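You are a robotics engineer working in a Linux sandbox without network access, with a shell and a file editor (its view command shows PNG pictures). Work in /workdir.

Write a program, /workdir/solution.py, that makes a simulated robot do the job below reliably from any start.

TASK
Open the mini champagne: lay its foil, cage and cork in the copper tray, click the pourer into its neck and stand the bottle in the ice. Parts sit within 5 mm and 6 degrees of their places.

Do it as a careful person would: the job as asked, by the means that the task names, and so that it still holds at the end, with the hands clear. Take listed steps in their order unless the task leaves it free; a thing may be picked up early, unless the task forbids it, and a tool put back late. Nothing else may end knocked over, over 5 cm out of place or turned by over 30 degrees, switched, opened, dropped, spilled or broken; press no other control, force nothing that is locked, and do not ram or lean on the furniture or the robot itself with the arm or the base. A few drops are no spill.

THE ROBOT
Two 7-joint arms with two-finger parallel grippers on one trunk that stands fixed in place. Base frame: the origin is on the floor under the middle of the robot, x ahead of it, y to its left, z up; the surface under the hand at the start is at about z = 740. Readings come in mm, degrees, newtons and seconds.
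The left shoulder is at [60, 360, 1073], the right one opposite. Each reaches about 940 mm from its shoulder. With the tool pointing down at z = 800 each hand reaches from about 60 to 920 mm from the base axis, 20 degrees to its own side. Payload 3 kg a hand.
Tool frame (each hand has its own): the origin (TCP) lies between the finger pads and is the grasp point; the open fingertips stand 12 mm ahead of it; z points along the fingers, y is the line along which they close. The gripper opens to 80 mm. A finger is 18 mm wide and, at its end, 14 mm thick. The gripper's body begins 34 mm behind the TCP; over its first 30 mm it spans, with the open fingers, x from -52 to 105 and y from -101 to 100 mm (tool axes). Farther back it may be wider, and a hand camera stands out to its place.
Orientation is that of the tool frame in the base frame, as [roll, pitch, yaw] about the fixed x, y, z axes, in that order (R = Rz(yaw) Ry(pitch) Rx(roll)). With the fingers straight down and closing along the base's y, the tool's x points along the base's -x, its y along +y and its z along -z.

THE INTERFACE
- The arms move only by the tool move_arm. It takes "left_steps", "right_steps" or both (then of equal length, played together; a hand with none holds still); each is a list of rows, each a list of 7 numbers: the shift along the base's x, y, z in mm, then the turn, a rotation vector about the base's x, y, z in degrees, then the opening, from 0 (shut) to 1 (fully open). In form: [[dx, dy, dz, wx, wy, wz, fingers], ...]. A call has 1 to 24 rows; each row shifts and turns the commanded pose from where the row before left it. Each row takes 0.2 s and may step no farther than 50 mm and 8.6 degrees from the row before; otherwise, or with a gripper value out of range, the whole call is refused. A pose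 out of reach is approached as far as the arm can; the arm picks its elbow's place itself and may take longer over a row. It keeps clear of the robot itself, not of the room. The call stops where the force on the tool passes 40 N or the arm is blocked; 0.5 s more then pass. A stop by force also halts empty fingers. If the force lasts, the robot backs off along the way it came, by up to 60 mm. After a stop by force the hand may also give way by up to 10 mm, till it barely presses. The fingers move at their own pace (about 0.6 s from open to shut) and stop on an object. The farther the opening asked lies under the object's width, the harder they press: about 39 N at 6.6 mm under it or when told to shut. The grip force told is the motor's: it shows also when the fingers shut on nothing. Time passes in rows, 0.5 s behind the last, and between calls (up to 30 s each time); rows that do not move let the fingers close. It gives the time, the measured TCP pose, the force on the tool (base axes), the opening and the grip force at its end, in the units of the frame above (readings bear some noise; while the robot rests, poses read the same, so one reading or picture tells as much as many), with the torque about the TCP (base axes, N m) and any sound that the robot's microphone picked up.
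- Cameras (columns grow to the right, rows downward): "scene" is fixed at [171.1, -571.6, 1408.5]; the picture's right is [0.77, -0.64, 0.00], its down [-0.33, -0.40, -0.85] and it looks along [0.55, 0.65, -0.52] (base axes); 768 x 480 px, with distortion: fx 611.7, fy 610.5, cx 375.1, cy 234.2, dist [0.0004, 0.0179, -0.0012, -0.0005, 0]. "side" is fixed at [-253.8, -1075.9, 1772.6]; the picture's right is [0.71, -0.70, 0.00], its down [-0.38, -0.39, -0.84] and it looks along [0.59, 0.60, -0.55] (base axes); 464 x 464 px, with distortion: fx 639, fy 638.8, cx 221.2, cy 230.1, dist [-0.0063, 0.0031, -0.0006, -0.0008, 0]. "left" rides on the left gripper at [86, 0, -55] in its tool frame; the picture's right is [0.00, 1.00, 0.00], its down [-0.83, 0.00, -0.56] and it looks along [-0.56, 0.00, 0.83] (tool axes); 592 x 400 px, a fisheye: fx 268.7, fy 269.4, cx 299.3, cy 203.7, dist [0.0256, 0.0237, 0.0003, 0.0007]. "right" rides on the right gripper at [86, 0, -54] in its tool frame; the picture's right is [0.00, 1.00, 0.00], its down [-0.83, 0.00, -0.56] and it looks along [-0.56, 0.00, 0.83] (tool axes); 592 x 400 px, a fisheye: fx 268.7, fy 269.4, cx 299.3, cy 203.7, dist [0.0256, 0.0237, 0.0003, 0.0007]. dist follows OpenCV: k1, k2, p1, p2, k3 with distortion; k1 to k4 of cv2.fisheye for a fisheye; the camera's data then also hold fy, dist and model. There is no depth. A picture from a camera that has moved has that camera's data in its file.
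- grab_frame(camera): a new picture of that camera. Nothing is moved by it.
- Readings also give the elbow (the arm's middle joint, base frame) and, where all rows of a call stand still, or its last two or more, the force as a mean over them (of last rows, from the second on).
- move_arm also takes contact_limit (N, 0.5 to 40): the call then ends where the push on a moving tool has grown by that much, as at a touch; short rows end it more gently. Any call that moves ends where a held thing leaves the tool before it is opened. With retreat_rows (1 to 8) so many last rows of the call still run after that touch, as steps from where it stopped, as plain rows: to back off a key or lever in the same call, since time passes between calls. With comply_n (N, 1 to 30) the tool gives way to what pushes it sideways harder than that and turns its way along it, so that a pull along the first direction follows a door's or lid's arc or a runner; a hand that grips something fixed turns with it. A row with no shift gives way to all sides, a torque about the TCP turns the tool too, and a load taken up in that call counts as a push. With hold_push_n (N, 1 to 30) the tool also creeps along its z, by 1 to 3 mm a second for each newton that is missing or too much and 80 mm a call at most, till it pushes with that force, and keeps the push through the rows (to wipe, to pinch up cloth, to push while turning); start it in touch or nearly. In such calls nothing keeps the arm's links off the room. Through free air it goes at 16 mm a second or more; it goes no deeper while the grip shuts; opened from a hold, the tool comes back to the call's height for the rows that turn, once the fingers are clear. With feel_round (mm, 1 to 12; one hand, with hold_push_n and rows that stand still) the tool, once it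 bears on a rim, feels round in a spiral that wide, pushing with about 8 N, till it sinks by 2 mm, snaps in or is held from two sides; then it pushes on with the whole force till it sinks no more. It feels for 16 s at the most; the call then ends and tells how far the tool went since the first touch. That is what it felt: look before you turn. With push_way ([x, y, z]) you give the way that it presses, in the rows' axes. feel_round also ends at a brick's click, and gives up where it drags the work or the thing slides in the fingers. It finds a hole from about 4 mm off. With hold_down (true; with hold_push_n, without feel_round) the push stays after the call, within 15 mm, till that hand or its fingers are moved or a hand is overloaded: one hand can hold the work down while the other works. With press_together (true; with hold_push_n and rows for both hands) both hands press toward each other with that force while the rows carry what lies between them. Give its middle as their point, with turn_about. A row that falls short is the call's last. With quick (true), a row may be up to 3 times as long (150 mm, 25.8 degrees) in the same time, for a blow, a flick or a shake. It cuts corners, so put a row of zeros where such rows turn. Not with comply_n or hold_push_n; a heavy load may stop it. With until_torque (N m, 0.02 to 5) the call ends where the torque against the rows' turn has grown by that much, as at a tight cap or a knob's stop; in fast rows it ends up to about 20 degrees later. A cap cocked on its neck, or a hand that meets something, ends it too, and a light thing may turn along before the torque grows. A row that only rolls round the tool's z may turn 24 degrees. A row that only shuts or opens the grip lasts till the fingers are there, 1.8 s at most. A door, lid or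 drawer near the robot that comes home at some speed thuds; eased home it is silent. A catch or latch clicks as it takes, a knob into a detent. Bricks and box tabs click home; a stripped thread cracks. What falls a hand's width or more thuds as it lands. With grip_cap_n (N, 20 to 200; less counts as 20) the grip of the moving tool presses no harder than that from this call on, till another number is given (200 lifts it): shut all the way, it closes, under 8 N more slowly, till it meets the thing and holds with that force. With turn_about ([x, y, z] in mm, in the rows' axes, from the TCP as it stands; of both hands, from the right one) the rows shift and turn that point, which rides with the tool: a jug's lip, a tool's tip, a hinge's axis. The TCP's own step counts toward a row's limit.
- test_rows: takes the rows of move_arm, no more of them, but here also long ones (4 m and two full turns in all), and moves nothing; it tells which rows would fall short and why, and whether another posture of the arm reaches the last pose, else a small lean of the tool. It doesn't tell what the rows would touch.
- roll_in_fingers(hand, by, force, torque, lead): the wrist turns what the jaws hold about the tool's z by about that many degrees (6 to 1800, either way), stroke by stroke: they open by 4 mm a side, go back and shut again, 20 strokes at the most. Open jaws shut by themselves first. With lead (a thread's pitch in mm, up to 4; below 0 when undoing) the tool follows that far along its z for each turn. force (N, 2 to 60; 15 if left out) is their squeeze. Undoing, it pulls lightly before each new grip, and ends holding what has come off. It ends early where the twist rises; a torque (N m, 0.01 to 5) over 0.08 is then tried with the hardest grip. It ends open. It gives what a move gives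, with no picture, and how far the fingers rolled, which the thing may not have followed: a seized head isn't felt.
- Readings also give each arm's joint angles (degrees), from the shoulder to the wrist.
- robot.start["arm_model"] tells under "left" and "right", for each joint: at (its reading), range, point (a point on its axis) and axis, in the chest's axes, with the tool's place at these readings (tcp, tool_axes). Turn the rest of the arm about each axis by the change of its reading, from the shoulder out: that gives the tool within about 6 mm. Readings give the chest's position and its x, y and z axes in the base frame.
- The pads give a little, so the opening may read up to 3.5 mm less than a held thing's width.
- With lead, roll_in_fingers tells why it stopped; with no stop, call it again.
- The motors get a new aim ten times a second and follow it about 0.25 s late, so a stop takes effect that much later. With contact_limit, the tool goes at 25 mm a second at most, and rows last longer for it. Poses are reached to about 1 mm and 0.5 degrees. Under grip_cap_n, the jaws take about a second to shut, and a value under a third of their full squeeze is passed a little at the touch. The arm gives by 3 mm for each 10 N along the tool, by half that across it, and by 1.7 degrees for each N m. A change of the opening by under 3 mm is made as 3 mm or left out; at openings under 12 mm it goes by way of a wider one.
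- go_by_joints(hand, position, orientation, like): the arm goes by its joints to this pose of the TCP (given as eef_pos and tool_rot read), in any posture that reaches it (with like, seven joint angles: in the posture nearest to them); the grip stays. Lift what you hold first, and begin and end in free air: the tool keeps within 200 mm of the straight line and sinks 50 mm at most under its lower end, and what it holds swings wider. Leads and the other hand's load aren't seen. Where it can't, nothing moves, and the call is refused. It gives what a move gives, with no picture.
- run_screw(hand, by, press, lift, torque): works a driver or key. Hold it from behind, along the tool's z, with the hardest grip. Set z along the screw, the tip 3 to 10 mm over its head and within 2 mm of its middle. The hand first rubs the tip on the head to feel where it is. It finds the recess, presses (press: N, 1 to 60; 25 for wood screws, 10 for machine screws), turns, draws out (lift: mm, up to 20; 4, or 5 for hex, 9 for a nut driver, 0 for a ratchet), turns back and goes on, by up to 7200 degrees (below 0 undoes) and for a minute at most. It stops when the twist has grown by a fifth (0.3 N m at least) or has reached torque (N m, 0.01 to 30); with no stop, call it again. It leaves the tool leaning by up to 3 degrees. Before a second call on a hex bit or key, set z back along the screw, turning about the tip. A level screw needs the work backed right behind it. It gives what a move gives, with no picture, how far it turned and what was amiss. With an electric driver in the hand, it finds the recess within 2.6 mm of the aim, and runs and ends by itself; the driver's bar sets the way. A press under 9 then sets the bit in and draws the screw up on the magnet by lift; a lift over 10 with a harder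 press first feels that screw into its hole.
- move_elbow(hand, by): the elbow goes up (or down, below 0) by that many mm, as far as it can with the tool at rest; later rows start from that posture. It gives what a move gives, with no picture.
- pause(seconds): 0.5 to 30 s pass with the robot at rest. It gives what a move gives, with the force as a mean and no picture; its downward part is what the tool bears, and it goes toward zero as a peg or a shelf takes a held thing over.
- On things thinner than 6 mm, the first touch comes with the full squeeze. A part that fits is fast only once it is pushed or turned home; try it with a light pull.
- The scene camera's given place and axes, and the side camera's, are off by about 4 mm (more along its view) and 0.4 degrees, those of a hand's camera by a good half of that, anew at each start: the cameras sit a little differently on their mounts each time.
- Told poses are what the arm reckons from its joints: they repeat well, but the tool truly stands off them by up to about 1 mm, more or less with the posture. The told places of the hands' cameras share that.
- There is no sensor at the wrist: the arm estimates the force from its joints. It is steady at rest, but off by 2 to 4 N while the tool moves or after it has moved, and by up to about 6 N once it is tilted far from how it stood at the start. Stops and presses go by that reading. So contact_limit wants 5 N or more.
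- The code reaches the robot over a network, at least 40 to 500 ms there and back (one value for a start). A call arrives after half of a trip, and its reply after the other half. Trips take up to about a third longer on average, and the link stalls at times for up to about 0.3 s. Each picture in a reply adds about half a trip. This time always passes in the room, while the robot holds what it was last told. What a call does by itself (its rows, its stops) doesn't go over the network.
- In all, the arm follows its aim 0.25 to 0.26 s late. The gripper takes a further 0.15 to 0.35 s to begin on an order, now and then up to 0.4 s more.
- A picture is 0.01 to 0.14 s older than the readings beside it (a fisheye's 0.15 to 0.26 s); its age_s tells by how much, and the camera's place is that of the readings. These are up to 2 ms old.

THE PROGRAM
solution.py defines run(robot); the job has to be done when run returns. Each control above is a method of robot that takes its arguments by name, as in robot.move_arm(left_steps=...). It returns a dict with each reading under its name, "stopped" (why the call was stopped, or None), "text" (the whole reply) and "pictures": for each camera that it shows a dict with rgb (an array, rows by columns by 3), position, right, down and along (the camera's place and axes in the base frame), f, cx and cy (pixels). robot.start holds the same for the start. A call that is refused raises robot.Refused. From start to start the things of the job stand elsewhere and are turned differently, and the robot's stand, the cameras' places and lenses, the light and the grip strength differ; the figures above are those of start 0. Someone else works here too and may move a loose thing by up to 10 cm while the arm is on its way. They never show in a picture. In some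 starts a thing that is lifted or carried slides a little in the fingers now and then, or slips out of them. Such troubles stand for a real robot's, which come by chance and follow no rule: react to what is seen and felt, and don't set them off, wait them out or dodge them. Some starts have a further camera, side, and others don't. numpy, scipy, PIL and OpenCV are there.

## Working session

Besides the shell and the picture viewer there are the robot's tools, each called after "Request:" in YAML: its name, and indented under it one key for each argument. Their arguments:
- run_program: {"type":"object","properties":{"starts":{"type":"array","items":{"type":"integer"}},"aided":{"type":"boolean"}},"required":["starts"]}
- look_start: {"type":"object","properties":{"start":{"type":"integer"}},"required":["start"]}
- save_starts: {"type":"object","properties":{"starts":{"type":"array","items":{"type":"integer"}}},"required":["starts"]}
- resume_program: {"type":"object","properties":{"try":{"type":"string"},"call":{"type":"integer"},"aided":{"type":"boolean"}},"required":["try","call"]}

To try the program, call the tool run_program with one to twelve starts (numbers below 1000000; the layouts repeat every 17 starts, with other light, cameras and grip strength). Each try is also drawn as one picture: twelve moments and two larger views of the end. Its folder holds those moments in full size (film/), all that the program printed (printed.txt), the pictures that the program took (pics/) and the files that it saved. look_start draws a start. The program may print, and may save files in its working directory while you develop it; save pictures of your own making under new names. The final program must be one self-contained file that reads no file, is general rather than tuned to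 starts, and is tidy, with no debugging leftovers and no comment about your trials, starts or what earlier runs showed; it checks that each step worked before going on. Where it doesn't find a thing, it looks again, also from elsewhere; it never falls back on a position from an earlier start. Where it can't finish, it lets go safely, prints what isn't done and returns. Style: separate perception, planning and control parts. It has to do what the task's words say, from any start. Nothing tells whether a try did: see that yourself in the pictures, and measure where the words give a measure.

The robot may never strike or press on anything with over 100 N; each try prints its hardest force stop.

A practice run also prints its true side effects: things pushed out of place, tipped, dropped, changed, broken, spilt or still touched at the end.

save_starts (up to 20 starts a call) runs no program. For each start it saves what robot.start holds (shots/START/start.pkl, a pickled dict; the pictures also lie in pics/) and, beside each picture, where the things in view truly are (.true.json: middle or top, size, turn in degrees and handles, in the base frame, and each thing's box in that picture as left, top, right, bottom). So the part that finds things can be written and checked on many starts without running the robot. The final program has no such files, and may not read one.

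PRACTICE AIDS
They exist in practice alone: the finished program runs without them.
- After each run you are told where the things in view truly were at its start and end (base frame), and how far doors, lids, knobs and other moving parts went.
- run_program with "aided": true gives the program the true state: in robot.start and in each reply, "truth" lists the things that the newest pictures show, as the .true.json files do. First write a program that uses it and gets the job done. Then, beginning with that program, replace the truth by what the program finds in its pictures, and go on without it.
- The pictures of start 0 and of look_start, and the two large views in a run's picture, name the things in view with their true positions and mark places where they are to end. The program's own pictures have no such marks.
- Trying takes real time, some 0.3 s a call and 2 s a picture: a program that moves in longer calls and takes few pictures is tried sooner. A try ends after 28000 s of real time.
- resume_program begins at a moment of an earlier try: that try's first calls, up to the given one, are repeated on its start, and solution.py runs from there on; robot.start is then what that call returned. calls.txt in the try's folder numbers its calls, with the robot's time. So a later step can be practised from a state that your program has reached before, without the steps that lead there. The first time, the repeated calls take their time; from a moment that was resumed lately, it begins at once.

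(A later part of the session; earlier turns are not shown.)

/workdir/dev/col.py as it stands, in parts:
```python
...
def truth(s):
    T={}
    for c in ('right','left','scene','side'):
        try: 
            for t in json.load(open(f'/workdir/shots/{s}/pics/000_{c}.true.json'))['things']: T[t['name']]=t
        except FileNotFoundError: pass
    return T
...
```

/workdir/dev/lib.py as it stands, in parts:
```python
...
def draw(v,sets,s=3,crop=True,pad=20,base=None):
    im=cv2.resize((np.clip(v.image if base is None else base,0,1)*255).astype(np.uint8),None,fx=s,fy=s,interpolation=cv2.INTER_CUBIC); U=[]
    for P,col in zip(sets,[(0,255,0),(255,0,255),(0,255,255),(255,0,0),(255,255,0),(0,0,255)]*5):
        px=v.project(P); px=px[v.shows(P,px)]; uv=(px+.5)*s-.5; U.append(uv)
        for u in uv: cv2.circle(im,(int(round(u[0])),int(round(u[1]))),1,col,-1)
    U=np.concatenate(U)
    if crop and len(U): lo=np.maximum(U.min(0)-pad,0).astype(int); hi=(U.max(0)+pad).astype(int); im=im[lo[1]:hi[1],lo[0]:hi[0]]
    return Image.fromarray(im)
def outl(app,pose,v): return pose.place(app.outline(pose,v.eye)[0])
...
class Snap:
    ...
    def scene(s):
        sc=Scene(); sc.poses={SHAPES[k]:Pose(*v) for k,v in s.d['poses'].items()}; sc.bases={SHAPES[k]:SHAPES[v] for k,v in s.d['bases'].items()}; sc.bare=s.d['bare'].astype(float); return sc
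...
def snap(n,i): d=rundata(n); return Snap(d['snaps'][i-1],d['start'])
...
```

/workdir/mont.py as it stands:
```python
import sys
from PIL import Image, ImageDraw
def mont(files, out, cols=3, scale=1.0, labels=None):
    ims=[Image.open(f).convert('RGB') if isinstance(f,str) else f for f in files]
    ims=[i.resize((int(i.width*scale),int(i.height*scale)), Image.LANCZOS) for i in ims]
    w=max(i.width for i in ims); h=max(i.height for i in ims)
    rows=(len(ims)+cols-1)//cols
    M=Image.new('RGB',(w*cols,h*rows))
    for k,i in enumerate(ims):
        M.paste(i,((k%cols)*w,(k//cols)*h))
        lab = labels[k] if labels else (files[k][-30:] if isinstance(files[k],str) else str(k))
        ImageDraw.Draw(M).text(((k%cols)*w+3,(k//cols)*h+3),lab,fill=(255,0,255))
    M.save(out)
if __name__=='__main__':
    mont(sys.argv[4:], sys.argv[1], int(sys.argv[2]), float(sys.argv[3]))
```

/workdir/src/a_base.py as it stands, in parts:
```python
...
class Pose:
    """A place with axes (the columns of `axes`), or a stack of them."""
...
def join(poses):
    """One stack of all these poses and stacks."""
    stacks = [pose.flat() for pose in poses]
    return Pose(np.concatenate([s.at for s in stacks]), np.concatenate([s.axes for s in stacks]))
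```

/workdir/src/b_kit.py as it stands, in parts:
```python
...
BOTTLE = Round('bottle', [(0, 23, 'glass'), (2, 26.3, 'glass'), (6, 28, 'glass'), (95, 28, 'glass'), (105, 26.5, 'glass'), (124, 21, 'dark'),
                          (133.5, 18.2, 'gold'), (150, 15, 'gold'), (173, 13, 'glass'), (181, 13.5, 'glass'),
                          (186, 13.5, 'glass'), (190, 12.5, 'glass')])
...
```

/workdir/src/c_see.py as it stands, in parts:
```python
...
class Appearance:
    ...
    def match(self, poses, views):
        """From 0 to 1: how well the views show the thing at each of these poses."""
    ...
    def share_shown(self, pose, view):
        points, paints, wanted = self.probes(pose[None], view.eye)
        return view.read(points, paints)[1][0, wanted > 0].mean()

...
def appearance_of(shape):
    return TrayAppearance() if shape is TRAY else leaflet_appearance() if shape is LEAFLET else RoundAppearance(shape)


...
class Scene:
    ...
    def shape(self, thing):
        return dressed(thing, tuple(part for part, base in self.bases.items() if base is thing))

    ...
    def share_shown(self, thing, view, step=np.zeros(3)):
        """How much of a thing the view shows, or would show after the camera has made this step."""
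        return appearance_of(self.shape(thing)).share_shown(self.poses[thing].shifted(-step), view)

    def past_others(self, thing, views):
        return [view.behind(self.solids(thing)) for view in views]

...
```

```bash
cd /workdir; sed -n 380,722p src/d_plan.py; cat dev/lib.py
```

```text
            return False
        postures = np.linspace(joints, goal, 3 + int(np.abs(goal - joints).max() / 4))
        tools, outreach = self.arm.forward(postures)[0], self.outreach(postures)
        straight = np.linspace(tools.at[0], tools.at[-1], len(postures))
        return (np.linalg.norm(tools.at - straight, axis=1).max() < 170 and tools.at[:, 2].min() > straight[:, 2].min() - 35
                and outreach.max() < max(outreach[0] + 1, 0)
                and self.arm_gap(postures).min() > SWING_GAP and hand_gap(self.solids, tools, width).min() > SWING_GAP)

    def swings(self, first, last, width, choices):
        """Postures by which the arm can swing from one posture to the other, or None; so many stops between are tried."""
        if self.swing_clear(first, last, width):
            return [last]
        chance = np.random.default_rng(0)
        stops = first + chance.uniform(-0.1, 1.1, (1500, 1)) * (last - first) + chance.normal(0, (30, 15, 8, 15, 20, 15, 15), (1500, 7))
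        stops += chance.normal(0, 25, (1500, 1)) * (1, 0, -1, 0, 0, 0, 0)
        stops = stops[np.isfinite(self.arm.strain(stops)) & (self.outreach(stops) < max(self.outreach(first), 0))]
        stops = stops[np.argsort(np.linalg.norm(stops - first, axis=1) + np.linalg.norm(stops - last, axis=1))]
        early, late = [], []
        for stop in stops[:choices]:
            leaves, arrives = self.swing_clear(first, stop, width), self.swing_clear(stop, last, width)
            if leaves and arrives:
                return [stop, last]
            for a, b in [(stop, b) for b in late[:8] if leaves] + [(a, stop) for a in early[:8] if arrives]:
                if self.swing_clear(a, b, width):
                    return [a, b, last]
            early += [stop] * int(leaves)
            late += [stop] * int(arrives)

    def ways_out(self, joints, width):
        """Paths from this posture into free air, each with the posture at its end."""
        tool = self.arm.forward(joints)[0]
        home = unit((self.arm.shoulder - tool.at) * (1, 1, 0))
        for height, back in ((220, 0), (280, 0), (280, 70), (160, 0), (340, 70), (220, 100), (340, 150), (280, -70), (0, 0)):
            high = at_least(tool, TABLE + height)
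            end = high.shifted(back * home)
            if hand_gap(self.solids, end[None], width)[0] > SWING_GAP:
                for path in (sweep(tool, high) + sweep(high, end), sweep(tool, end)):
                    cost, posture = self.follow(joints, path, width)
                    if cost < np.inf and self.arm_gap(posture) > SWING_GAP:
                        yield path, posture
                        break

    def retreat(self, joints, width):
        """The short straight path that takes an empty hand into the freest air."""
        tool, best = self.arm.forward(joints)[0], (-np.inf, [])
        for way in unit(lattice(*[(0, -1, 1)] * 3)):
            path = sweep(tool, tool.shifted(80 * way)) or [tool]
            cost, posture = self.follow(joints, path, width)
            if cost < np.inf:
                room = min(self.arm_gap(posture), 80) + 2 * hand_gap(self.solids, path[-1][None], width)[0]
                best = max(best, (room / 40 - cost - self.arm.strain(posture), path), key=lambda choice: choice[0])
        return best[1]

    def journey(self, joints, posture, width):
        """How an empty hand gets into a posture: legs that are lists of poses, or postures to swing to."""
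        if self.arm.swing and joints[1] < 1:
            # The elbow is behind the shoulder; it comes over the top while the arm is turned inward.
            stops = [np.array([*arm, 0, 70, joints[6]]) for arm in ((-15, -20, 78, 128), (77, 3, -5, 124))]
            if all(self.swing_clear(a, b, width) for a, b in zip([joints] + stops, stops)):
                return stops + self.journey(stops[-1], posture, width)
        start, goal = self.arm.forward(joints)[0], self.arm.forward(posture)[0]
        cost, path, reached = self.route(joints, start, goal, width)
        if cost < 2.5 and np.abs(reached - posture).max() < (8 if self.arm.swing else 20):
            return [path]
        pairs = list(product(*[islice(self.ways_out(end, width), 3) for end in (joints, posture)]))
        for choices in (0, 500):
            for (leaving, first), (arriving, last) in pairs[::4] if choices else pairs:
                if stops := self.swings(first, last, width, choices):
                    return [leaving, *stops, arriving[-2::-1] + [goal]]
        if path is None:
            raise NoWay(f'the {self.arm.side} arm has no clear way')
        return [path]

    def stations(self, tools, width):
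        """Costs and postures for tool poses by thing, by spin about the thing's axis and by hold.

        Where the thing lies on its side, only the spins with a level closing line count.
        """
        slant = np.abs(tools.axes[..., 2, 1])
        level = (slant < slant.min(1, keepdims=True) + 0.02) & (tools.z[..., 2] < 0.05)
        costs, postures = np.full(level.shape, np.inf), np.zeros(level.shape + (7,))
        costs[level], postures[level] = self.rate(tools[level], width)
        costs += 0.5 * (1 + tools.z[..., 2])
        if self.arm.side == 'left':     # it comes from its own side and leaves the middle to the right arm
            costs += 3 * (1 - tools.z @ towards(-55))
        return costs, postures

    def pickings(self, things, held, grip):
        tools = things[:, None, None] @ SPINS[:, None] @ held.inverse()
        costs, postures = self.stations(tools, grip.opening)
        return tools, costs + np.array(grip.spin_costs)[:, None], postures

    def placings(self, shape, held, goal, width):
        """Tool poses, costs and postures at a goal, by place and lean, by spin and by hold; and the place of each."""
        places = self.places(goal)[:, None, None]
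        level = places @ SPINS[:, None] @ held.inverse()
        variants = [level] + [leant(level, shape, places, lean) for lean in goal.leans]
        tools = Pose(np.concatenate([v.at for v in variants]), np.concatenate([v.axes for v in variants]))
        leaning = np.repeat([0] + [0.2 + np.hypot(*lean) / 14 for lean in goal.leans], len(places))
        foot = (CAMERA.inverse() @ held).at - goal.rise * (tools.axes @ CAMERA.axes)[..., 2, :]
        unseen = angle_between(unit(foot), UP) > 42
        costs, postures = self.stations(tools, width)
        return tools, costs + leaning[:, None, None] + 1.5 * unseen, postures, np.tile(np.arange(len(places)), len(variants))

    def onward(self, shape, grip, things, goal):
        """For each pose of a thing and each of SPINS: the cost of bringing it from there to the goal."""
        held, hold_costs = grip.holds(shape)
        picking = self.pickings(things, held, grip)[1]
        usable, count = np.isfinite(picking).any((0, 1)), len(HEADINGS)
        if not usable.any():
            return np.full((len(things), count), np.inf)
        _, placing, _, sites = self.placings(shape, held[usable], goal, grip.opening)
        after = np.array([np.min(placing + np.roll(goal.costs[sites], spin, 1)[..., None], (0, 1)) for spin in range(count)])
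        picking = (picking + hold_costs)[..., usable]
        return np.array([np.min(np.roll(picking, -spin, 1) + after, (1, 2)) for spin in range(count)]).T

    def carriage(self, joints, start, place, load, rise):
        """The cost of carrying a load to a place and leaving it there, and the way to above that place."""
        width, above = load.grip.opening, place.shifted(rise * UP)
        cost, path, joints = self.route(joints, start, above, width, load)
        for leg in (sweep(above, place, shift=20), sweep(place, backed(place, load.grip.standoff), shift=20)):
            if cost < np.inf:
                more, joints = self.follow(joints, leg, width)
                cost = max(cost, more)
        return cost, path

    def transfer(self, shape, pose, grip, goal):
        """The best way to take a thing for this goal, or None."""
        held, hold_costs = grip.holds(shape)
        picks, pick_costs, postures = (a[0] for a in self.pickings(pose[None], held, grip))
        for hold in np.flatnonzero(np.isfinite(pick_costs).any(0)):
            shut = finger_skin(grip.width(shape, held[hold].inverse().at[2]) - 3)
            pick_costs[clearance(self.solids, picks[:, hold], shut) < 0, hold] = np.inf
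        usable = np.flatnonzero(np.isfinite(pick_costs).any(0))
        if not len(usable):
            return None
        places, place_costs, end_postures, sites = self.placings(shape, held[usable], goal, grip.opening)
        spin, hold = np.nonzero(np.isfinite(pick_costs))
        site, end_spin, end_hold = np.nonzero(np.isfinite(place_costs))
        i, j = np.nonzero(hold[:, None] == usable[end_hold])
        picks, places = picks[spin, hold], places[site, end_spin, end_hold]
        costs = (pick_costs[spin, hold] + hold_costs[hold])[i] + place_costs[site, end_spin, end_hold][j]
        costs += travel(postures[spin, hold][i], end_postures[site, end_spin, end_hold][j])
        costs += goal.costs[sites[site[j]], end_spin[j] - spin[i]]
        best, tried = None, {}
        for k in np.argsort(costs)[:np.isfinite(costs).sum()]:
            if sum(tried.values()) >= 60 or (best and (costs[k] > best.cost - 0.3 or sum(tried.values()) >= 16)):
                break
            ends = ('pick', i[k]), ('place', j[k])
            if any(tried.get(end, 0) >= 2 for end in ends):
                continue
            tried.update({end: tried.get(end, 0) + 1 for end in ends})
            pick, posture, load = picks[i[k]], postures[spin[i[k]], hold[i[k]]], Load(shape, held[hold[i[k]]], grip)
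            lifted = pick.shifted(grip.lift * UP)
            reach_cost, waiting = self.follow(posture, sweep(pick, backed(pick, grip.standoff), shift=17), grip.opening)
            lift_cost, raised = self.follow(posture, sweep(pick, lifted), grip.opening)
            if reach_cost + lift_cost < np.inf:
                cost = costs[k] + max(reach_cost, lift_cost, self.carriage(raised, lifted, places[j[k]], load, goal.rise)[0]) / 2
                if cost < (best.cost if best else np.inf):
                    best = Transfer(replace(load, held=pick.inverse() @ pose), goal, pick, waiting, cost)
        return best

    def delivery(self, joints, tool, load, goal):
        """Where the held thing is to be let go, in the goal's frame, and the way to above there."""
        places, costs, postures, sites = self.placings(load.shape, load.held[None], goal, load.grip.opening)
        places, costs = places.flat(), (costs + goal.costs[sites, :, None] + travel(joints, postures)).ravel()
        best = np.inf, None, None
        for k in np.argsort(costs)[:min(np.isfinite(costs).sum(), 14)]:
            if costs[k] < best[0] - 0.3:
                cost, path = self.carriage(joints, tool, places[k], load, goal.rise)
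                best = min(best, (costs[k] + cost / 2, places[k] @ load.held, path), key=lambda way: way[0])
        if best[0] == np.inf:
            raise NoWay(f'there is no clear way to put down the {load.shape.name}')
        return self.frames.get(goal.anchor, Pose()).inverse() @ best[1], best[2]

    def sidesteps(self, joints, tool, load, steps):
        """The paths for those of the steps that the hand can make with its load."""
        paths = (sweep(tool, tool.shifted(step)) for step in steps)
        return (path for path in paths if self.follow(joints, path, load.grip.opening, load)[0] < np.inf)

    def tow(self, tray, place):
        """The best way to take the tray by its bucket for sliding it to another place, or None."""
        (height, radius), width = WALL_GRIP.spots[0], WALL_GRIP.opening
        headings, tilts, sides = lattice(HEADINGS, WALL_GRIP.tilts, (-90, 90)).T
        grasps = Pose(radius * towards(headings + sides) + (TRAY.bucket_x, 0, height), hand_frame(headings, tilts))
        grasps = grasps[clearance(TRAY.solids, grasps, BODY_SKIN, -np.inf) > 2 * LEAST_GAP]
        picks, ends = tray @ grasps, place @ grasps
        (costs, postures), (end_costs, _) = self.rate(picks, width), self.rate(ends, width)
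        # The fingers pass on little torque, so they should be on the line of the friction under the tray.
        start, end = (pose.place(TRAY.weight_centre[None])[0] for pose in (tray, place))
        arc = TRAY.bearing_radius * np.radians(wrap(place.yaw - tray.yaw))
        lever = (TRAY.bearing_radius * arc + np.cross(start - picks.at, end - start)[:, 2]) / np.hypot(level_distance(start, end), arc)
        costs += end_costs + (lever / 30) ** 2 + 1 + picks.z[:, 2]
        for k in np.argsort(costs)[:min(np.isfinite(costs).sum(), 30)]:
            rise, waiting = self.follow(postures[k], sweep(picks[k], backed(picks[k], WALL_GRIP.standoff)), width)
            slide, _ = self.follow(postures[k], sweep(picks[k], ends[k]) + sweep(ends[k], backed(ends[k], WALL_GRIP.standoff)), width)
            if rise + slide < np.inf:
                return Transfer(Load(TRAY, grasps[k].inverse(), WALL_GRIP), None, picks[k], waiting, costs[k])

    def lookout(self, target, distance, used, fronts):
        """A posture from which the camera sees the target: from one of `fronts`, and away from the places already used."""
        headings, tilts = lattice(HEADINGS, (25, 10, -10, -35, -60)).T
        axes = hand_frame(headings, tilts) @ CAMERA.axes
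        cameras = Pose(target - distance * axes[..., 2], axes)
        costs, postures = self.rate(cameras @ CAMERA.inverse(), FULL_OPENING)
        for solid in self.solids:
            costs += 3 * np.array([solid.entry(camera.at, camera.z) < distance - 30 for camera in cameras])
        for eye in used:
            costs += 2 * ramp(np.linalg.norm(cameras.at - eye, axis=1), distance / 2, 0)
        costs += (angle_between(-cameras.z[:, None], fronts).min(1) / 40) ** 2
        if costs.min() == np.inf:
            raise NoWay('there is no place to look from')
        return postures[costs.argmin()]


def spread_out(costs, count, apart):
    """The indices of the cheapest points of AREA that lie at least `apart` from each other."""
    costs, chosen = costs.copy(), []
    while len(chosen) < count and costs.min() < np.inf:
        chosen.append(costs.argmin())
        costs[level_distance(AREA, AREA[chosen[-1]]) < apart] = np.inf
    return np.array(chosen, int)


def shortfall(value, wanted, scale):
    return np.maximum((wanted - value) / scale, 0) ** 2


def free_spin(places, costs, rise, anchor=None):
    return Goal(places, np.zeros((len(places), len(HEADINGS))) + np.reshape(costs, (-1, 1)), rise, anchor)


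def filling_cost(arm, solids, tray):
    """How hard it is for an arm to put the parts into the tray at this pose; under 1 if it has many good ways for each."""
    planner, total = Planner(arm, solids + [solid.moved(tray) for solid in TRAY.solids], {TRAY: tray}), 0.0
    for part in PARTS:
        held, hold_costs = GRIPS[part].holds(part)
        steep = (IN_TRAY[part] @ held.inverse()).z[:, 2] < -0.6
        costs = planner.placings(part, held[steep], tray_goal(part, False), GRIPS[part].opening)[1] + hold_costs[steep]
        total += 1 / (0.05 + np.exp(-2 * costs).sum())
        planner.solids += [solid.moved(tray @ IN_TRAY[part]) for solid in part.solids]
    return total


def tray_in_reach(scene, arm):
    """Where the tray is to be slid, a little, so that the arm reaches the parts' places; None if it may stay."""
    tray, solids = scene.pose(TRAY), scene.solids(TRAY, BOTTLE, *PARTS)
    best = filling_cost(arm, solids, tray) - 1, None
    if best[0] < 0:
        return None
    room, rim = scene.room(TRAY).reshape(len(AREA_X), -1), appearance_of(TRAY).track

    def gap(pose):
        cells = np.clip(np.rint((pose.place(rim) - AREA[0])[:, :2] / CELL).astype(int), 0, np.array(room.shape) - 1)
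        return room[tuple(cells.T)].min()

    nearer = bearing(arm.shoulder - tray.at)
    for spin in np.linspace(-TRAY_TURN, TRAY_TURN, 5):
        places = (Pose(tray.at + share * TRAY_SHIFT * towards(nearer + aside), about(UP, spin) @ tray.axes)
                  for share in (1, 0.5) for aside in (0, -25, 25, -50, 50))
        for place in islice((place for place in places if gap(place) >= min(gap(tray), 20)), 1):
            cost = filling_cost(arm, solids, place) + 0.4 * abs(spin) / TRAY_TURN
            best = min(best, (cost, place), key=lambda way: way[0])
    return best[1]


def work_goal(scene, shoulder):
    """Where the bottle may be opened: in easy reach of the arm at `shoulder`, and out of that arm's ways."""
    reach = level_distance(AREA, shoulder)
    costs = shortfall(-reach, -690, 60) + shortfall(reach, 520, 60) + level_distance(AREA, scene.pose(BOTTLE).at) / 400
    for site in [scene.pose(POURER).at] + [(scene.pose(TRAY) @ place).at for place in IN_TRAY.values()]:
        way = (site - shoulder) * (1, 1, 0)
        nearest = shoulder + np.outer(np.clip((AREA - shoulder) @ way / (way @ way), 0, 1), way)
        aside = level_distance(AREA, nearest) * np.sign(np.cross(way, AREA - shoulder)[:, 2])
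        costs += shortfall(aside, 180, 60)
    room = scene.room(BOTTLE)
    costs += np.where(room < 45, np.inf, shortfall(room, 70, 30))
    spots = spread_out(costs, 16, 25)
    return free_spin(Pose(AREA[spots]), costs[spots], HOVER)


def staging_spots(scene, thing, near, shoulder, others):
    """Free spots of the table at which a thing may be set down to be taken in another way."""
    reach, room = level_distance(AREA, shoulder), scene.room(thing)
    costs = shortfall(-reach, -640, 60) + shortfall(reach, 500, 60) + level_distance(AREA, near) / 500
    costs += np.where(room < 50, np.inf, shortfall(room, 90, 40)) + shortfall(scene.clutter_distance(), 170, 50)
    costs += shortfall(np.min([solid.distance(AREA + 60 * UP) for solid in others], axis=0), 150, 50)
    in_place = thing is BOTTLE and room[level_distance(AREA, near).argmin()] > 35
    return [near * (1, 1, 0) + TABLE * UP] * int(in_place) + list(AREA[spread_out(costs, 3, 70)])


def rest_goal(shape, spots):
    """Any way of putting a thing down at these spots."""
    ways = [np.eye(3)[None]] + [HEAD_DOWN[None], about(UP, HEADINGS) @ about(EY, 90)] * (shape in SMALL)
    return free_spin(join([shape.resting(spot, axes, TABLE) for spot in spots for axes in ways]), 0, HOVER)


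def tray_goal(thing, keep_yaw):
    costs = np.where(HEADINGS == 0, 0, np.inf if keep_yaw else 0)[None]
    if thing is BOTTLE:
        return Goal(IN_TRAY[thing][None], costs, TRAY.bucket_top - TRAY.well_floor + HOVER, TRAY)
    return Goal(IN_TRAY[thing][None], costs, TRAY.bucket_top + 4, TRAY, tuple((0, lean) for lean in (-6, 6, -12, 12, -18, 18, -23, 23)))


NECK_GOAL = free_spin(Pose(UP * SEATS[POURER, BOTTLE])[None], 0, 42, BOTTLE)


def lying_at(shape, spot, tilt):
    """A thing on its side on the table, in each of HEADINGS."""
    return shape.resting(spot, about(UP, HEADINGS) @ about(EY, tilt), TABLE)


def stopovers(planner, shape, pose, grip, goal, spots):
    """Goals on the table, standing or lying, from which a thing can be taken anew for its goal."""
    upright = planner.places(goal).axes[0]
    for spot in spots:
        stand = goal
        if shape is not POURER:     # it cannot stand by itself
            standing = shape.resting(spot, upright[None], TABLE)
            stand = Goal(standing, planner.onward(shape, grip, standing, goal), HOVER)
            if np.isinf(goal.costs).any():
                stand.costs += (wrap(HEADINGS) / 70) ** 2
            if pose.z @ upright[:, 2] < 0.7:
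                stand.leans = tuple((lean, 0) for lean in (-8, 8, -16, 16, -23, 23))
            yield stand
        if shape in SMALL:
            costs = planner.onward(shape, grip, lying_at(shape, spot, shape.tilts[0]), stand).min(1)
            yield free_spin(lying_at(shape, spot, 90), costs, HOVER)


def plan_transfer(planner, shape, pose, grip, goal, spots):
    """The next move that brings a thing towards its goal: directly, or by way of the table."""
    best = planner.transfer(shape, pose, grip, replace(goal, leans=()))
    if goal.leans and (best is None or best.cost > 1.5):
        best = planner.transfer(shape, pose, grip, goal) or best
    if best:
        return replace(best, goal=goal)
    ways = ((grip, stop) for stop in stopovers(planner, shape, pose, grip, goal, spots))
    if shape in SMALL and abs(pose.z[2]) < 0.7:
        clear = (free_spin(lying_at(shape, spot, shape.tilts[0])[::3], 0, HOVER) for spot in spots)
        ways = chain(ways, ((END_GRIPS[shape], stop) for stop in clear))
    return next(filter(None, (planner.transfer(shape, pose, *way) for way in ways)), None)

# loads src/*.py as one namespace and adds drawing helpers
import sys,pickle,json,glob,time,os; sys.path.insert(0,'/workdir')
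for _f in sorted(glob.glob('/workdir/src/*.py')): exec(compile(open(_f).read(),_f,'exec'))
from PIL import Image
from mont import mont
np.set_printoptions(precision=2,suppress=True,linewidth=200)
def start(s): return pickle.load(open(f'/workdir/shots/{s}/start.pkl','rb'))
def tool_of(st,h): return Pose(st[h+'_eef_pos'],Rotation.from_euler('xyz',st[h+'_tool_rot'],degrees=True).as_matrix())
def truth_of(s):
    T={}
    for c in ('right','left','scene','side'):
        try:
            for t in json.load(open(f'/workdir/shots/{s}/pics/000_{c}.true.json'))['things']: T[t['name']]=t
        except FileNotFoundError: pass
    return T
def pic_of(png):
    d=json.load(open(png[:-4]+'.json')); d['rgb']=np.array(Image.open(png).convert('RGB')); return d
def draw(v,sets,s=3,crop=True,pad=20,base=None):
    im=cv2.resize((np.clip(v.image if base is None else base,0,1)*255).astype(np.uint8),None,fx=s,fy=s,interpolation=cv2.INTER_CUBIC); U=[]
    for P,col in zip(sets,[(0,255,0),(255,0,255),(0,255,255),(255,0,0),(255,255,0),(0,0,255)]*5):
        px=v.project(P); px=px[v.shows(P,px)]; uv=(px+.5)*s-.5; U.append(uv)
        for u in uv: cv2.circle(im,(int(round(u[0])),int(round(u[1]))),1,col,-1)
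    U=np.concatenate(U)
    if crop and len(U): lo=np.maximum(U.min(0)-pad,0).astype(int); hi=(U.max(0)+pad).astype(int); im=im[lo[1]:hi[1],lo[0]:hi[0]]
    return Image.fromarray(im)
def outl(app,pose,v): return pose.place(app.outline(pose,v.eye)[0])
SHAPES={t.name:t for t in (TRAY,LEAFLET,STAND,BOTTLE,FOIL,CAGE,CORK,POURER)}
class Snap:
    """one picture of a run with the program's state before it"""
    def __init__(s,d,st):
        s.d=d; s.st=st; s.side=d['side']; r=d['reading']; s.tool=tool_of(r,s.side); s.width=r[s.side+'_width']; s.truth=d['truth']; s.n=d['n']
        o='left' if s.side=='right' else 'right'
        s.other=Arm(st,o).solids(np.array(r[o+'_joint angles']),r[o+'_width'])
        s.view=View(d['picture'],Pose(*d['mount']),hand_solids(s.tool,s.width)).behind(s.other)
        s.held=d['load'] and Pose(*d['load'][1]); s.load=d['load'] and SHAPES[d['load'][0]]
    def scene(s):
        sc=Scene(); sc.poses={SHAPES[k]:Pose(*v) for k,v in s.d['poses'].items()}; sc.bases={SHAPES[k]:SHAPES[v] for k,v in s.d['bases'].items()}; sc.bare=s.d['bare'].astype(float); return sc
def rundir(n): return glob.glob(f'/workdir/runs/{n:03d}_*' if isinstance(n,int) else '/workdir/runs/%03d_start%d'%n)[0]
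_RUNS={}
def rundata(n):
    if n not in _RUNS:
        if len(_RUNS)>2: _RUNS.clear()
        _RUNS[n]=pickle.load(open(rundir(n)+'/snaps.pkl','rb'))
    return _RUNS[n]
def snap(n,i): d=rundata(n); return Snap(d['snaps'][i-1],d['start'])
def scatter(sets,xr,yr,title='',size=(620,420),lines=()):
    im=np.full((size[1],size[0],3),255,np.uint8)
    def px(x,y): return np.stack([(np.asarray(x)-xr[0])/(xr[1]-xr[0])*size[0],(yr[1]-np.asarray(y))/(yr[1]-yr[0])*size[1]],-1).astype(int)
    for ax,r in enumerate((xr,yr)):
        st=next(s for s in (.25,.5,1,2,5,10,20,50,100) if (r[1]-r[0])/s<17)
        for v in np.arange(np.ceil(r[0]/st)*st,r[1],st):
            a,b=(px(v,yr[0]),px(v,yr[1])) if ax==0 else (px(xr[0],v),px(xr[1],v))
            cv2.line(im,tuple(map(int,a)),tuple(map(int,b)),(215,215,215) if v else (120,120,120),1); cv2.putText(im,f'{v:g}',(int(a[0])+2,int(a[1])-3),0,.38,(0,0,0))
    for (x,y),col in zip(sets,[(220,0,0),(0,0,220),(0,150,0),(200,120,0),(150,0,150),(0,160,160)]*9):
        for u in px(x,y): cv2.circle(im,tuple(map(int,u)),1,col,-1 if len(x)<1500 else 0) if len(x)<1500 else (0<=u[0]<size[0] and 0<=u[1]<size[1] and im.__setitem__((u[1],u[0]),col))
    for x,y in lines: cv2.polylines(im,[px(x,y).astype(np.int32)],False,(0,0,0),1)
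    cv2.putText(im,title,(60,14),0,.5,(0,0,0)); return Image.fromarray(im)
def all_snaps(runs):
    for run in runs:
        for i in range(3,len(rundata(run)['snaps'])+1): yield run,i,snap(run,i)
```

```bash
cd /workdir; grep -n "picture 7[89]\|picture 8[0-9]" -A3 runs/062_start159/log.txt | cut -c1-200 | head -70
```

```text
505:  #385 picture 78 right
506-    twist -16.0 err 0.2
507-  #386 735s r 5  [ 772.7 -269.3  812.9] h-92 t-38 l0 F[ 1.1 -0.6 -0.5] w46.9/0 q[ 1 51 -1 82 48 56 61]  
508:  #388 picture 79 right
509-    confirm cage True [ 773.3 -239.9  744. ] y-96.8 z[-0.  0.  1.] ERR [ 0.3 -0.9  0.5] yaw 0.2 tilt 0.0/0 (0.0s)
510-    misplacement cage 11.8 views 1 (0.0s)
511-    journey [12] (0.0s)
--
513:  #391 picture 80 right
514-    find cage False  (0.3s)
515-    journey [3, 'J', 5] (0.2s)
516-  #392 745s r 3  [ 689.5 -287.7  959.9] h-150 t-60 l-0 F[1.3 0.6 0. ] w46.9/0 q[ -8  16  15 122 126  24  36]  
--
519:  #396 picture 81 right
520-    find cage True [ 772.1 -239.9  744. ] y-96.8 z[-0.  0.  1.] ERR [-0.9 -0.9  0.5] yaw 0.2 tilt 0.0/0 (0.7s)
521-    misplacement cage 12.0 views 2 (0.1s)
522-  #397 778s r 1  [ 710.8 -166.6  878.2] h130 t-60 l-0 F[ 1.2  2.1 -0.3] w42.0/0 q[ 29  38  -2 102 -77  59 -47]  
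--
527:  #402 picture 82 right
528-    confirm bottle False  (0.1s)
529-    find bottle False  (0.9s)
530-    journey [0, 'J', 5] (0.2s)
--
533:  #406 picture 83 right
534-    confirm bottle True [619.2  80.3 740.3] y-110.7 z[-0.  0.  1.] ERR [-11.9   2.1 -15.7] yaw -0.7 tilt 0.5/0 (0.1s)
535-    journey [0, 'J', 5] (0.3s)
536-  #407 825s r J  [ 577.7   -5.  1020. ] h-71 t-67 l-0 F[ 0.8 -1.  -0.1] w42.0/0 q[ 21  21  -3 109  72  77  52] dq0 
--
538:  #410 picture 84 right
539-    confirm bottle True [629.9  81.6 740.1] y-110.7 z[ 0. -0.  1.] ERR [ -0.9   2.4 -15.9] yaw -0.7 tilt 0.2/0 (0.1s)
540-    journey [0, 'J', 'J', 'J', 1] (0.3s)
541-  #411 853s r J  [666.  -47.1 902.9] h-52 t-21 l3 F[-0.8 -0.7  0.3] w42.0/0 q[24 36 -2 93 27 57 59] dq0 
--
545:  #416 picture 85 right
546-    confirm bottle False  (0.0s)
547-    find bottle False  (0.2s)
548-    journey [0, 'J', 2] (0.2s)
--
551:  #420 picture 86 right
552-    confirm bottle True [619.   80.4 740.3] y-110.7 z[-0.  0.  1.] ERR [-12.1   2.2 -15.7] yaw -0.7 tilt 0.5/0 (0.1s)
553-    journey [0, 'J', 4] (0.3s)
554-  #421 899s r J  [ 578.2   -4.5 1020.3] h-71 t-67 l0 F[ 1.2 -1.   0. ] w42.0/0 q[ 20  21  -1 109  72  76  52] dq2 
--
556:  #424 picture 87 right
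557-    confirm bottle True [629.5  81.4 740.1] y-110.7 z[ 0. -0.  1.] ERR [ -1.2   2.1 -15.9] yaw -0.7 tilt 0.2/0 (0.1s)
558-    approach raised Setback('the cork is not where it was seen before') (92.7s)
559-    journey [0, 'J', 'J', 'J', 1] (0.3s)
--
564:  #430 picture 88 right
565-    confirm bottle False  (0.0s)
566-    find bottle False  (0.3s)
567-    journey [0, 'J', 2] (0.2s)
--
570:  #434 picture 89 right
571-    confirm bottle True [619.1  80.3 740.3] y-110.7 z[-0.  0.  1.] ERR [-12.1   2.1 -15.7] yaw -0.7 tilt 0.5/0 (0.1s)
572-    journey [0, 'J', 4] (0.3s)
573-  #435 973s r J  [ 577.4   -4.8 1020.5] h-71 t-67 l0 F[0.5 0.1 0.3] w42.0/0 q[ 21  21  -2 109  72  76  52] dq1 
```

```bash
cd /workdir/dev; export OMP_NUM_THREADS=1 OPENBLAS_NUM_THREADS=1; cat > /tmp/v.py <<'E'
from lib import *
ims=[]
for i in (82,83,84,85):
    s=snap((62,159),i); sc=s.scene(); app=appearance_of(sc.shape(BOTTLE))
    t=s.truth.get('bottle'); print(i,t and (t['centre'],t['size'],t.get('tilt')), sc.poses[BOTTLE].at, s.view.eye)
    tp=Pose((*t['centre'][:2],740))
    clear=sc.past_others(BOTTLE,[s.view])
    print(app.match(join([tp,sc.poses[BOTTLE]]),clear), app.share_shown(tp,clear[0]))
    ims.append(draw(s.view,[outl(app,tp,s.view)],s=2,crop=False))
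mont(ims,'/workdir/view/a.png',2,0.7)
E
PYTHONPATH=. python /tmp/v.py
```

```text
Traceback (most recent call last):
  File "/tmp/v.py", line 1, in <module>
    from lib import *
  File "/workdir/dev/lib.py", line 3, in <module>
    for _f in sorted(glob.glob('/workdir/src/*.py')): exec(compile(open(_f).read(),_f,'exec'))
                                                      ~~~~^^^^^^^^^^^^^^^^^^^^^^^^^^^^^^^^^^^^
  File "/workdir/src/a_base.py", line 13, in <module>
    import cv2
ModuleNotFoundError: No module named 'cv2'
```

View /workdir/view/a.png

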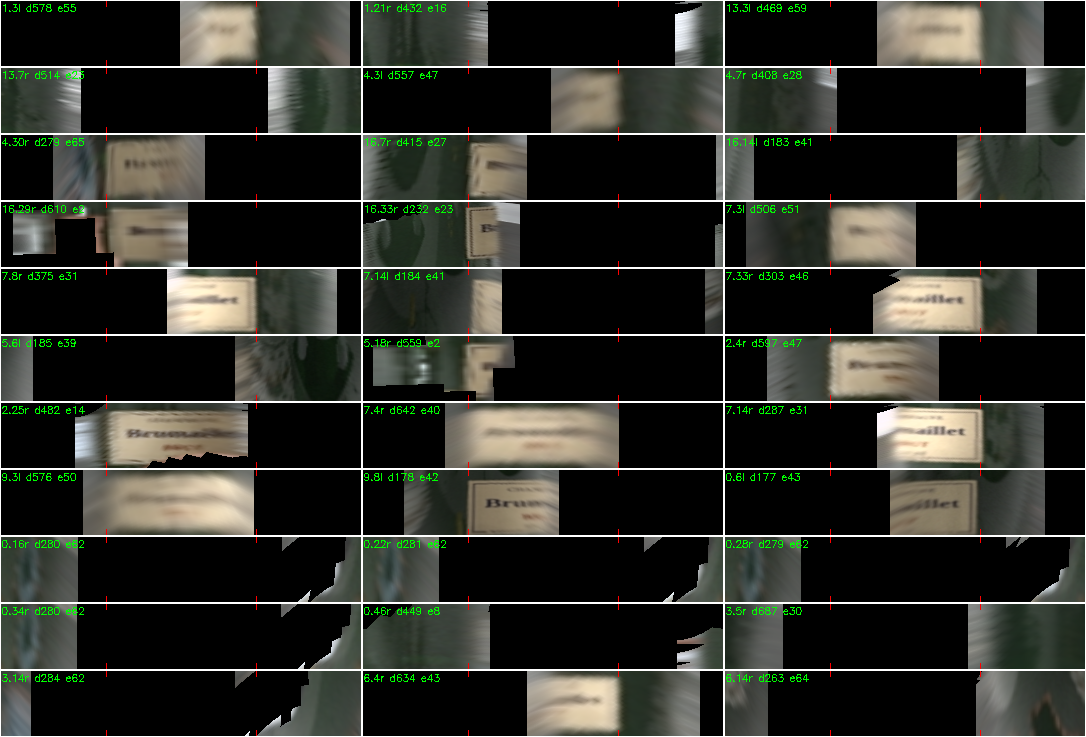

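```bash
cd /workdir/dev; echo $PYTHONPATH; export OMP_NUM_THREADS=1 OPENBLAS_NUM_THREADS=1; cp /tmp/v.py v_.py; python v_.py
```

```text
82 ([631.0, 79.0, 851.0], [56.0, 56.0, 190.0], 0) [630.47  78.37 740.7 ] [512.01  13.4  955.5 ]
[0.27 0.25] 0.875
83 ([631.0, 79.0, 851.0], [56.0, 56.0, 190.0], 0) [630.47  78.37 740.7 ] [ 750.62   55.86 1038.86]
[0.24 0.31] 1.0
84 ([631.0, 79.0, 851.0], [56.0, 56.0, 190.0], 0) [619.24  80.27 740.3 ] [ 639.41   23.57 1064.16]
[0.54 0.33] 1.0
85 ([631.0, 79.0, 851.0], [56.0, 56.0, 190.0], 0) [629.86  81.61 740.09] [512.47  14.81 957.17]
[0.27 0.27] 0.875
```

View /workdir/view/a.png

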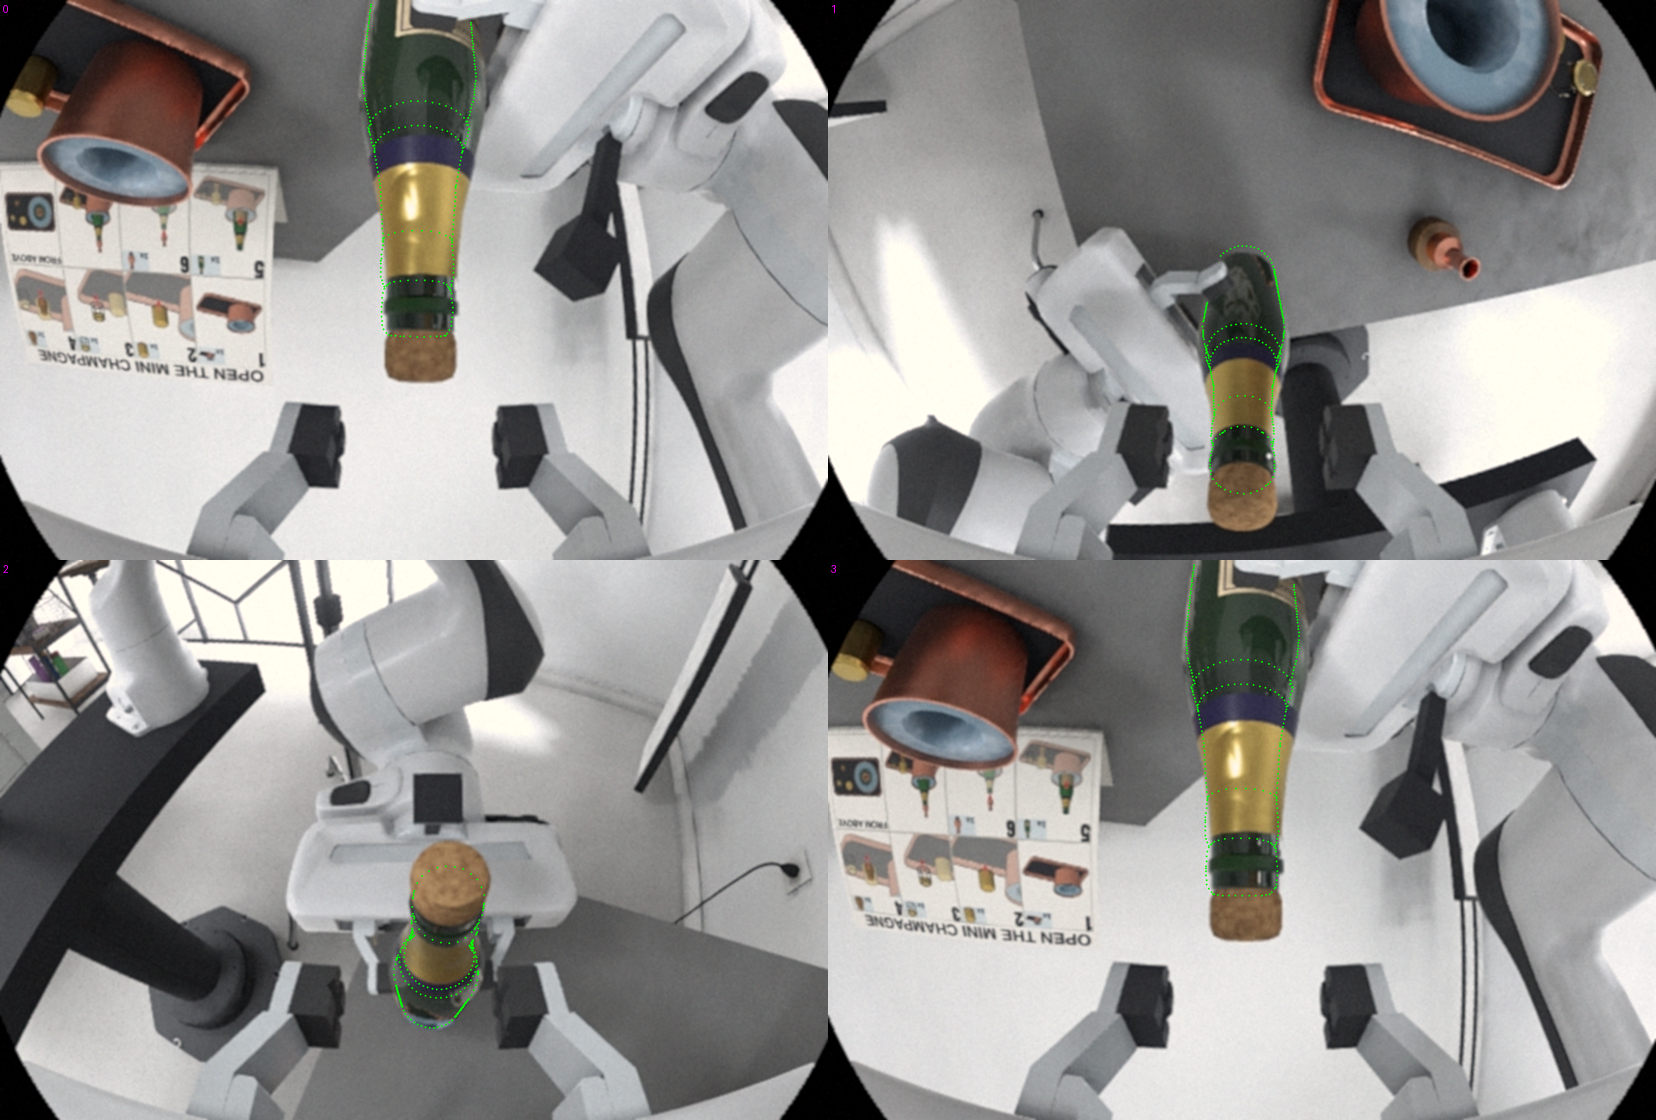

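```bash
cd /workdir; grep -n "bottle" runs/062_start159/log.txt | cut -c1-170 | head -40; grep -n " l [0-9J]" runs/062_start159/log.txt | cut -c1-190 | head -30
```

```text
11:    find bottle True [729.7 164.  740.6] y-104.0 z[ 0. -0.  1.] ERR [ 0.8 -1.   0.6] yaw -1.0 tilt 0.1/0 (1.5s)
23:    confirm bottle True [730.2 166.4 740.1] y-104.0 z[-0. -0.  1.] ERR [1.2 1.3 0.1] yaw -1.0 tilt 0.1/0 (0.4s)
24:    approach bottle cost 1.8 pick [729.7 167.2 823.1] h116 t-90 l-0 anchor None (4.4s)
29:    !! bottle MOVED by [ 1.  1. 11.] now [730. 166. 846.] yaw -107.0 tilt 0
46:    confirm bottle True [630.4  81.2 739.7] y-115.6 z[ 0. -0.  1.] ERR [ 0.7  0.9 -0.3] yaw -1.6 tilt 0.3/0 (0.1s)
47:    approach bottle cost 1.5 pick [630.4  81.9 822.7] h104 t-90 l0 anchor None (0.9s)
52:    !! bottle MOVED by [ 0.  1. 25.] now [630.  81. 860.] yaw -114.0 tilt 0
67:    confirm bottle True [629.7  79.5 740.5] y-109.7 z[0. 0. 1.] ERR [-0.8  0.6  0.5] yaw -0.7 tilt 0.3/0 (0.2s)
113:    confirm bottle True [630.9  78.3 740.7] y-110.7 z[-0.  0.  1.] ERR [-0.3 -0.5  0.7] yaw -0.7 tilt 0.2/0 (0.2s)
122:    confirm bottle True [630.5  78.4 740.7] y-110.7 z[-0.  0.  1.] ERR [-0.7 -0.3  0.7] yaw -0.7 tilt 0.2/0 (0.3s)
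128:    !! bottle SLID in left by [16.9 -0.3 -0.3] now [631.  79. 852.] yaw -110.0 tilt 0
528:    confirm bottle False  (0.1s)
529:    find bottle False  (0.9s)
534:    confirm bottle True [619.2  80.3 740.3] y-110.7 z[-0.  0.  1.] ERR [-11.9   2.1 -15.7] yaw -0.7 tilt 0.5/0 (0.1s)
539:    confirm bottle True [629.9  81.6 740.1] y-110.7 z[ 0. -0.  1.] ERR [ -0.9   2.4 -15.9] yaw -0.7 tilt 0.2/0 (0.1s)
546:    confirm bottle False  (0.0s)
547:    find bottle False  (0.2s)
552:    confirm bottle True [619.   80.4 740.3] y-110.7 z[-0.  0.  1.] ERR [-12.1   2.2 -15.7] yaw -0.7 tilt 0.5/0 (0.1s)
557:    confirm bottle True [629.5  81.4 740.1] y-110.7 z[ 0. -0.  1.] ERR [ -1.2   2.1 -15.9] yaw -0.7 tilt 0.2/0 (0.1s)
565:    confirm bottle False  (0.0s)
566:    find bottle False  (0.3s)
571:    confirm bottle True [619.1  80.3 740.3] y-110.7 z[-0.  0.  1.] ERR [-12.1   2.1 -15.7] yaw -0.7 tilt 0.5/0 (0.1s)
576:    confirm bottle True [630.3  82.  740.1] y-110.7 z[ 0. -0.  1.] ERR [ -0.6   2.6 -15.9] yaw -0.7 tilt 0.2/0 (0.1s)
583:    confirm bottle False  (0.0s)
584:    find bottle False  (0.3s)
589:    confirm bottle True [619.2  80.2 740.3] y-110.7 z[-0.  0.  1.] ERR [-12.    1.  -15.7] yaw -0.7 tilt 0.5/0 (0.1s)
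594:    confirm bottle True [629.3  81.5 740.1] y-110.7 z[ 0. -0.  1.] ERR [ -1.4   2.3 -15.9] yaw -0.7 tilt 0.2/0 (0.1s)
602:    confirm bottle False  (0.0s)
603:    find bottle False  (0.2s)
608:    confirm bottle True [619.   80.5 740.3] y-110.7 z[-0.  0.  1.] ERR [-12.1   2.2 -15.7] yaw 0.3 tilt 0.4/0 (0.1s)
613:    confirm bottle True [630.   81.5 740.1] y-110.7 z[ 0. -0.  1.] ERR [ -0.8   2.2 -15.9] yaw 0.3 tilt 0.2/0 (0.1s)
620:    confirm bottle False  (0.0s)
621:    find bottle False  (0.3s)
626:    confirm bottle True [620.2  80.2 740.4] y-110.7 z[-0.  0.  1.] ERR [-11.1   2.  -15.6] yaw 2.3 tilt 0.5/0 (0.1s)
631:    confirm bottle True [630.   81.6 740.1] y-110.7 z[ 0. -0.  1.] ERR [ -0.7   1.2 -15.9] yaw 3.3 tilt 0.3/0 (0.1s)
639:    confirm bottle False  (0.0s)
640:    find bottle False  (0.3s)
645:    confirm bottle True [619.2  80.4 740.2] y-110.7 z[-0.  0.  1.] ERR [-11.9   1.3 -15.8] yaw 3.3 tilt 0.5/0 (0.1s)
650:    confirm bottle True [629.4  81.7 740. ] y-110.7 z[ 0. -0.  1.] ERR [ -1.4   1.6 -16. ] yaw 3.3 tilt 0.2/0 (0.1s)
657:    confirm bottle False  (0.0s)
16:  #13 39s l J  [ 288.   -40.9 1031. ] h-41 t-6 l23 F[-0.7  0.7  0.9] w80.1/0 q[-15 -19  78 128  -1  70  21] dq1 
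17:  #14 43s l J  [208.4 -95.4 995.5] h-53 t-16 l6 F[-1.3  1.7 -0.8] w80.1/0 q[ 73   3  -1 124   0  70  20] dq4 
18:  #15 46s l J  [524.4 183.9 854. ] h62 t-46 l-6 F[ 0.7 -0.3 -1.5] w80.1/0 q[ 52  30 -46 126  70  75  19] dq3 
19:  #16 47s l J  [641.9 225.  869.4] h92 t-66 l5 F[-1.5  2.4 -2.2] w80.1/0 q[ 30  41 -38 111  90  90  40] dq3 
20:  #17 49s l J  [696.6 231.6 900.4] h116 t-90 l0 F[-2.5  1.9 -3.8] w80.1/0 q[ 24  41 -31 116 122  94  33] dq4 
21:  #18 50s l 3  [696.3 233.2 822.7] h116 t-90 l0 F[-2.9  0.4 -1.3] w80.1/0 q[ 21  52 -27 110 125  97  29]  
25:  #21 54s l 1  [696.8 234.1 823.3] h116 t-90 l0 F[-2.5  0.  -1.7] w80.1/0 q[ 21  52 -28 110 125  97  29]  
26:  #22 57s l 15 {'contact_limit': 7.0} [729.3 166.7 822.8] h116 t-90 l0 F[-2.9  3.5 -1.6] w80.1/0 q[ 24  54 -24 103 130  90  31]  
27:  #23 59s l 1 {'grip_cap_n': 200} [729.9 166.2 823.1] h116 t-90 l-0 F[-1.7  2.3 -2.4] w54.9/36 q[ 24  54 -24 103 130  90  31]  
28:  #24 60s l 1 {'grip_cap_n': 200} [729.9 166.2 823.1] h116 t-90 l-0 F[-1.7  2.2 -2.4] w54.9/36 q[ 24  54 -24 103 130  90  31]  
30:  #25 63s l 9  [729.9 166.9 848.2] h116 t-90 l-0 F[-1.   1.5 -9.4] w53.9/36 q[ 25  51 -25 106 129  89  32]  
32:  #26 65s l 4  [629.2  80.  848.5] h110 t-90 l0 F[-2.1  1.7 -7.6] w53.2/33 q[ 33  43 -22 120 129  90  24]  
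33:  #27 66s l 1  [629.8  81.7 847.6] h110 t-90 l-0 F[-2.1  1.9 -6.6] w53.2/32 q[ 33  43 -22 120 129  90  24]  
35:  #28 67s l 1 {'contact_limit': 7.0} [629.7  81.3 845.1] h110 t-90 l-0 F[-1.   1.7 -5.8] w53.2/33 q[ 33  43 -22 120 129  90  24]  
36:  #29 69s l 20 {'contact_limit': 5} [630.2  81.3 838.5] h110 t-90 l-0 F[-0.6  1.9 -6.3] w53.2/33 q[ 32  44 -21 119 129  90  24]  stopped in row 8 (left hand): the force on the tool change
37:  #30 71s l 14 {'contact_limit': 5} [630.3  81.2 838.5] h110 t-90 l-0 F[-0.7  1.9 -6.2] w53.2/33 q[ 32  44 -21 119 129  90  24]  stopped in row 3 (left hand): the force on the tool change
39:  #31 72s l 1  [630.4  81.1 838.7] h110 t-90 l-0 F[-0.4  2.  -2.4] w80.1/0 q[ 32  44 -21 119 129  90  24]  
40:  #32 75s l 13  [604.1 151.4 839. ] h110 t-90 l-0 F[-1.1 -0.4 -3.6] w80.1/0 q[ 28  42 -25 126 122  96  21]  
42:  #33 77s l 2  [603.6 151.  899. ] h110 t-90 l0 F[-1.6  0.4 -3.6] w80.1/0 q[ 30  32 -28 130 120  93  25]  
43:  #34 79s l J  [604.2 151.  960.3] h111 t-90 l0 F[-0.9  2.1 -3.4] w80.1/0 q[ 46  27 -43 134 121  93  31] dq0 
44:  #35 80s l 4  [604.1 152.5 822.7] h110 t-90 l-0 F[ 0.1 -0.8 -3.6] w80.1/0 q[ 38  49 -34 125 129 104  24]  
48:  #38 83s l 1  [611.8 154.3 822.8] h105 t-90 l-0 F[-2.6  0.1 -4.8] w80.1/0 q[ 36  51 -35 121 124 106  25]  
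49:  #39 87s l 15 {'contact_limit': 7.0} [629.5  82.4 822.5] h105 t-90 l-0 F[-0.5  1.9 -3.4] w80.1/0 q[ 40  51 -31 116 130  99  28]  
50:  #40 89s l 1 {'grip_cap_n': 200} [629.5  82.  822.7] h105 t-90 l0 F[-0.4  1.5 -3.1] w54.9/36 q[ 40  51 -31 116 130  98  28]  
51:  #41 90s l 1 {'grip_cap_n': 200} [629.5  82.  822.7] h105 t-90 l0 F[-0.6  1.6 -2.8] w54.9/36 q[ 40  51 -31 116 130  98  28]  
53:  #42 93s l 9  [629.7  82.6 847.9] h105 t-90 l0 F[-0.8  0.1 -9.4] w54.9/36 q[ 41  48 -33 118 129  98  29]  
55:  #43 94s l 1  [629.5  80.4 847.6] h110 t-90 l0 F[-2.1  0.8 -8. ] w54.9/36 q[ 42  46 -31 121 134  94  28]  
57:  #44 95s l 1 {'contact_limit': 7.0} [630.3  81.5 844.8] h110 t-90 l0 F[-1.7 -0.3 -7.9] w54.9/36 q[ 42  46 -31 120 134  95  28]  
58:  #45 100s l 20 {'contact_limit': 5} [630.7  81.3 822.8] h110 t-90 l-0 F[-1.5 -0.2 -5.1] w54.9/36 q[ 41  50 -30 119 136  96  26]  
60:  #46 101s l 1  [630.7  81.3 822.9] h110 t-90 l-0 F[-1.4 -0.2 -3.1] w61.2/0 q[ 41  50 -30 119 136  96  26]  
```

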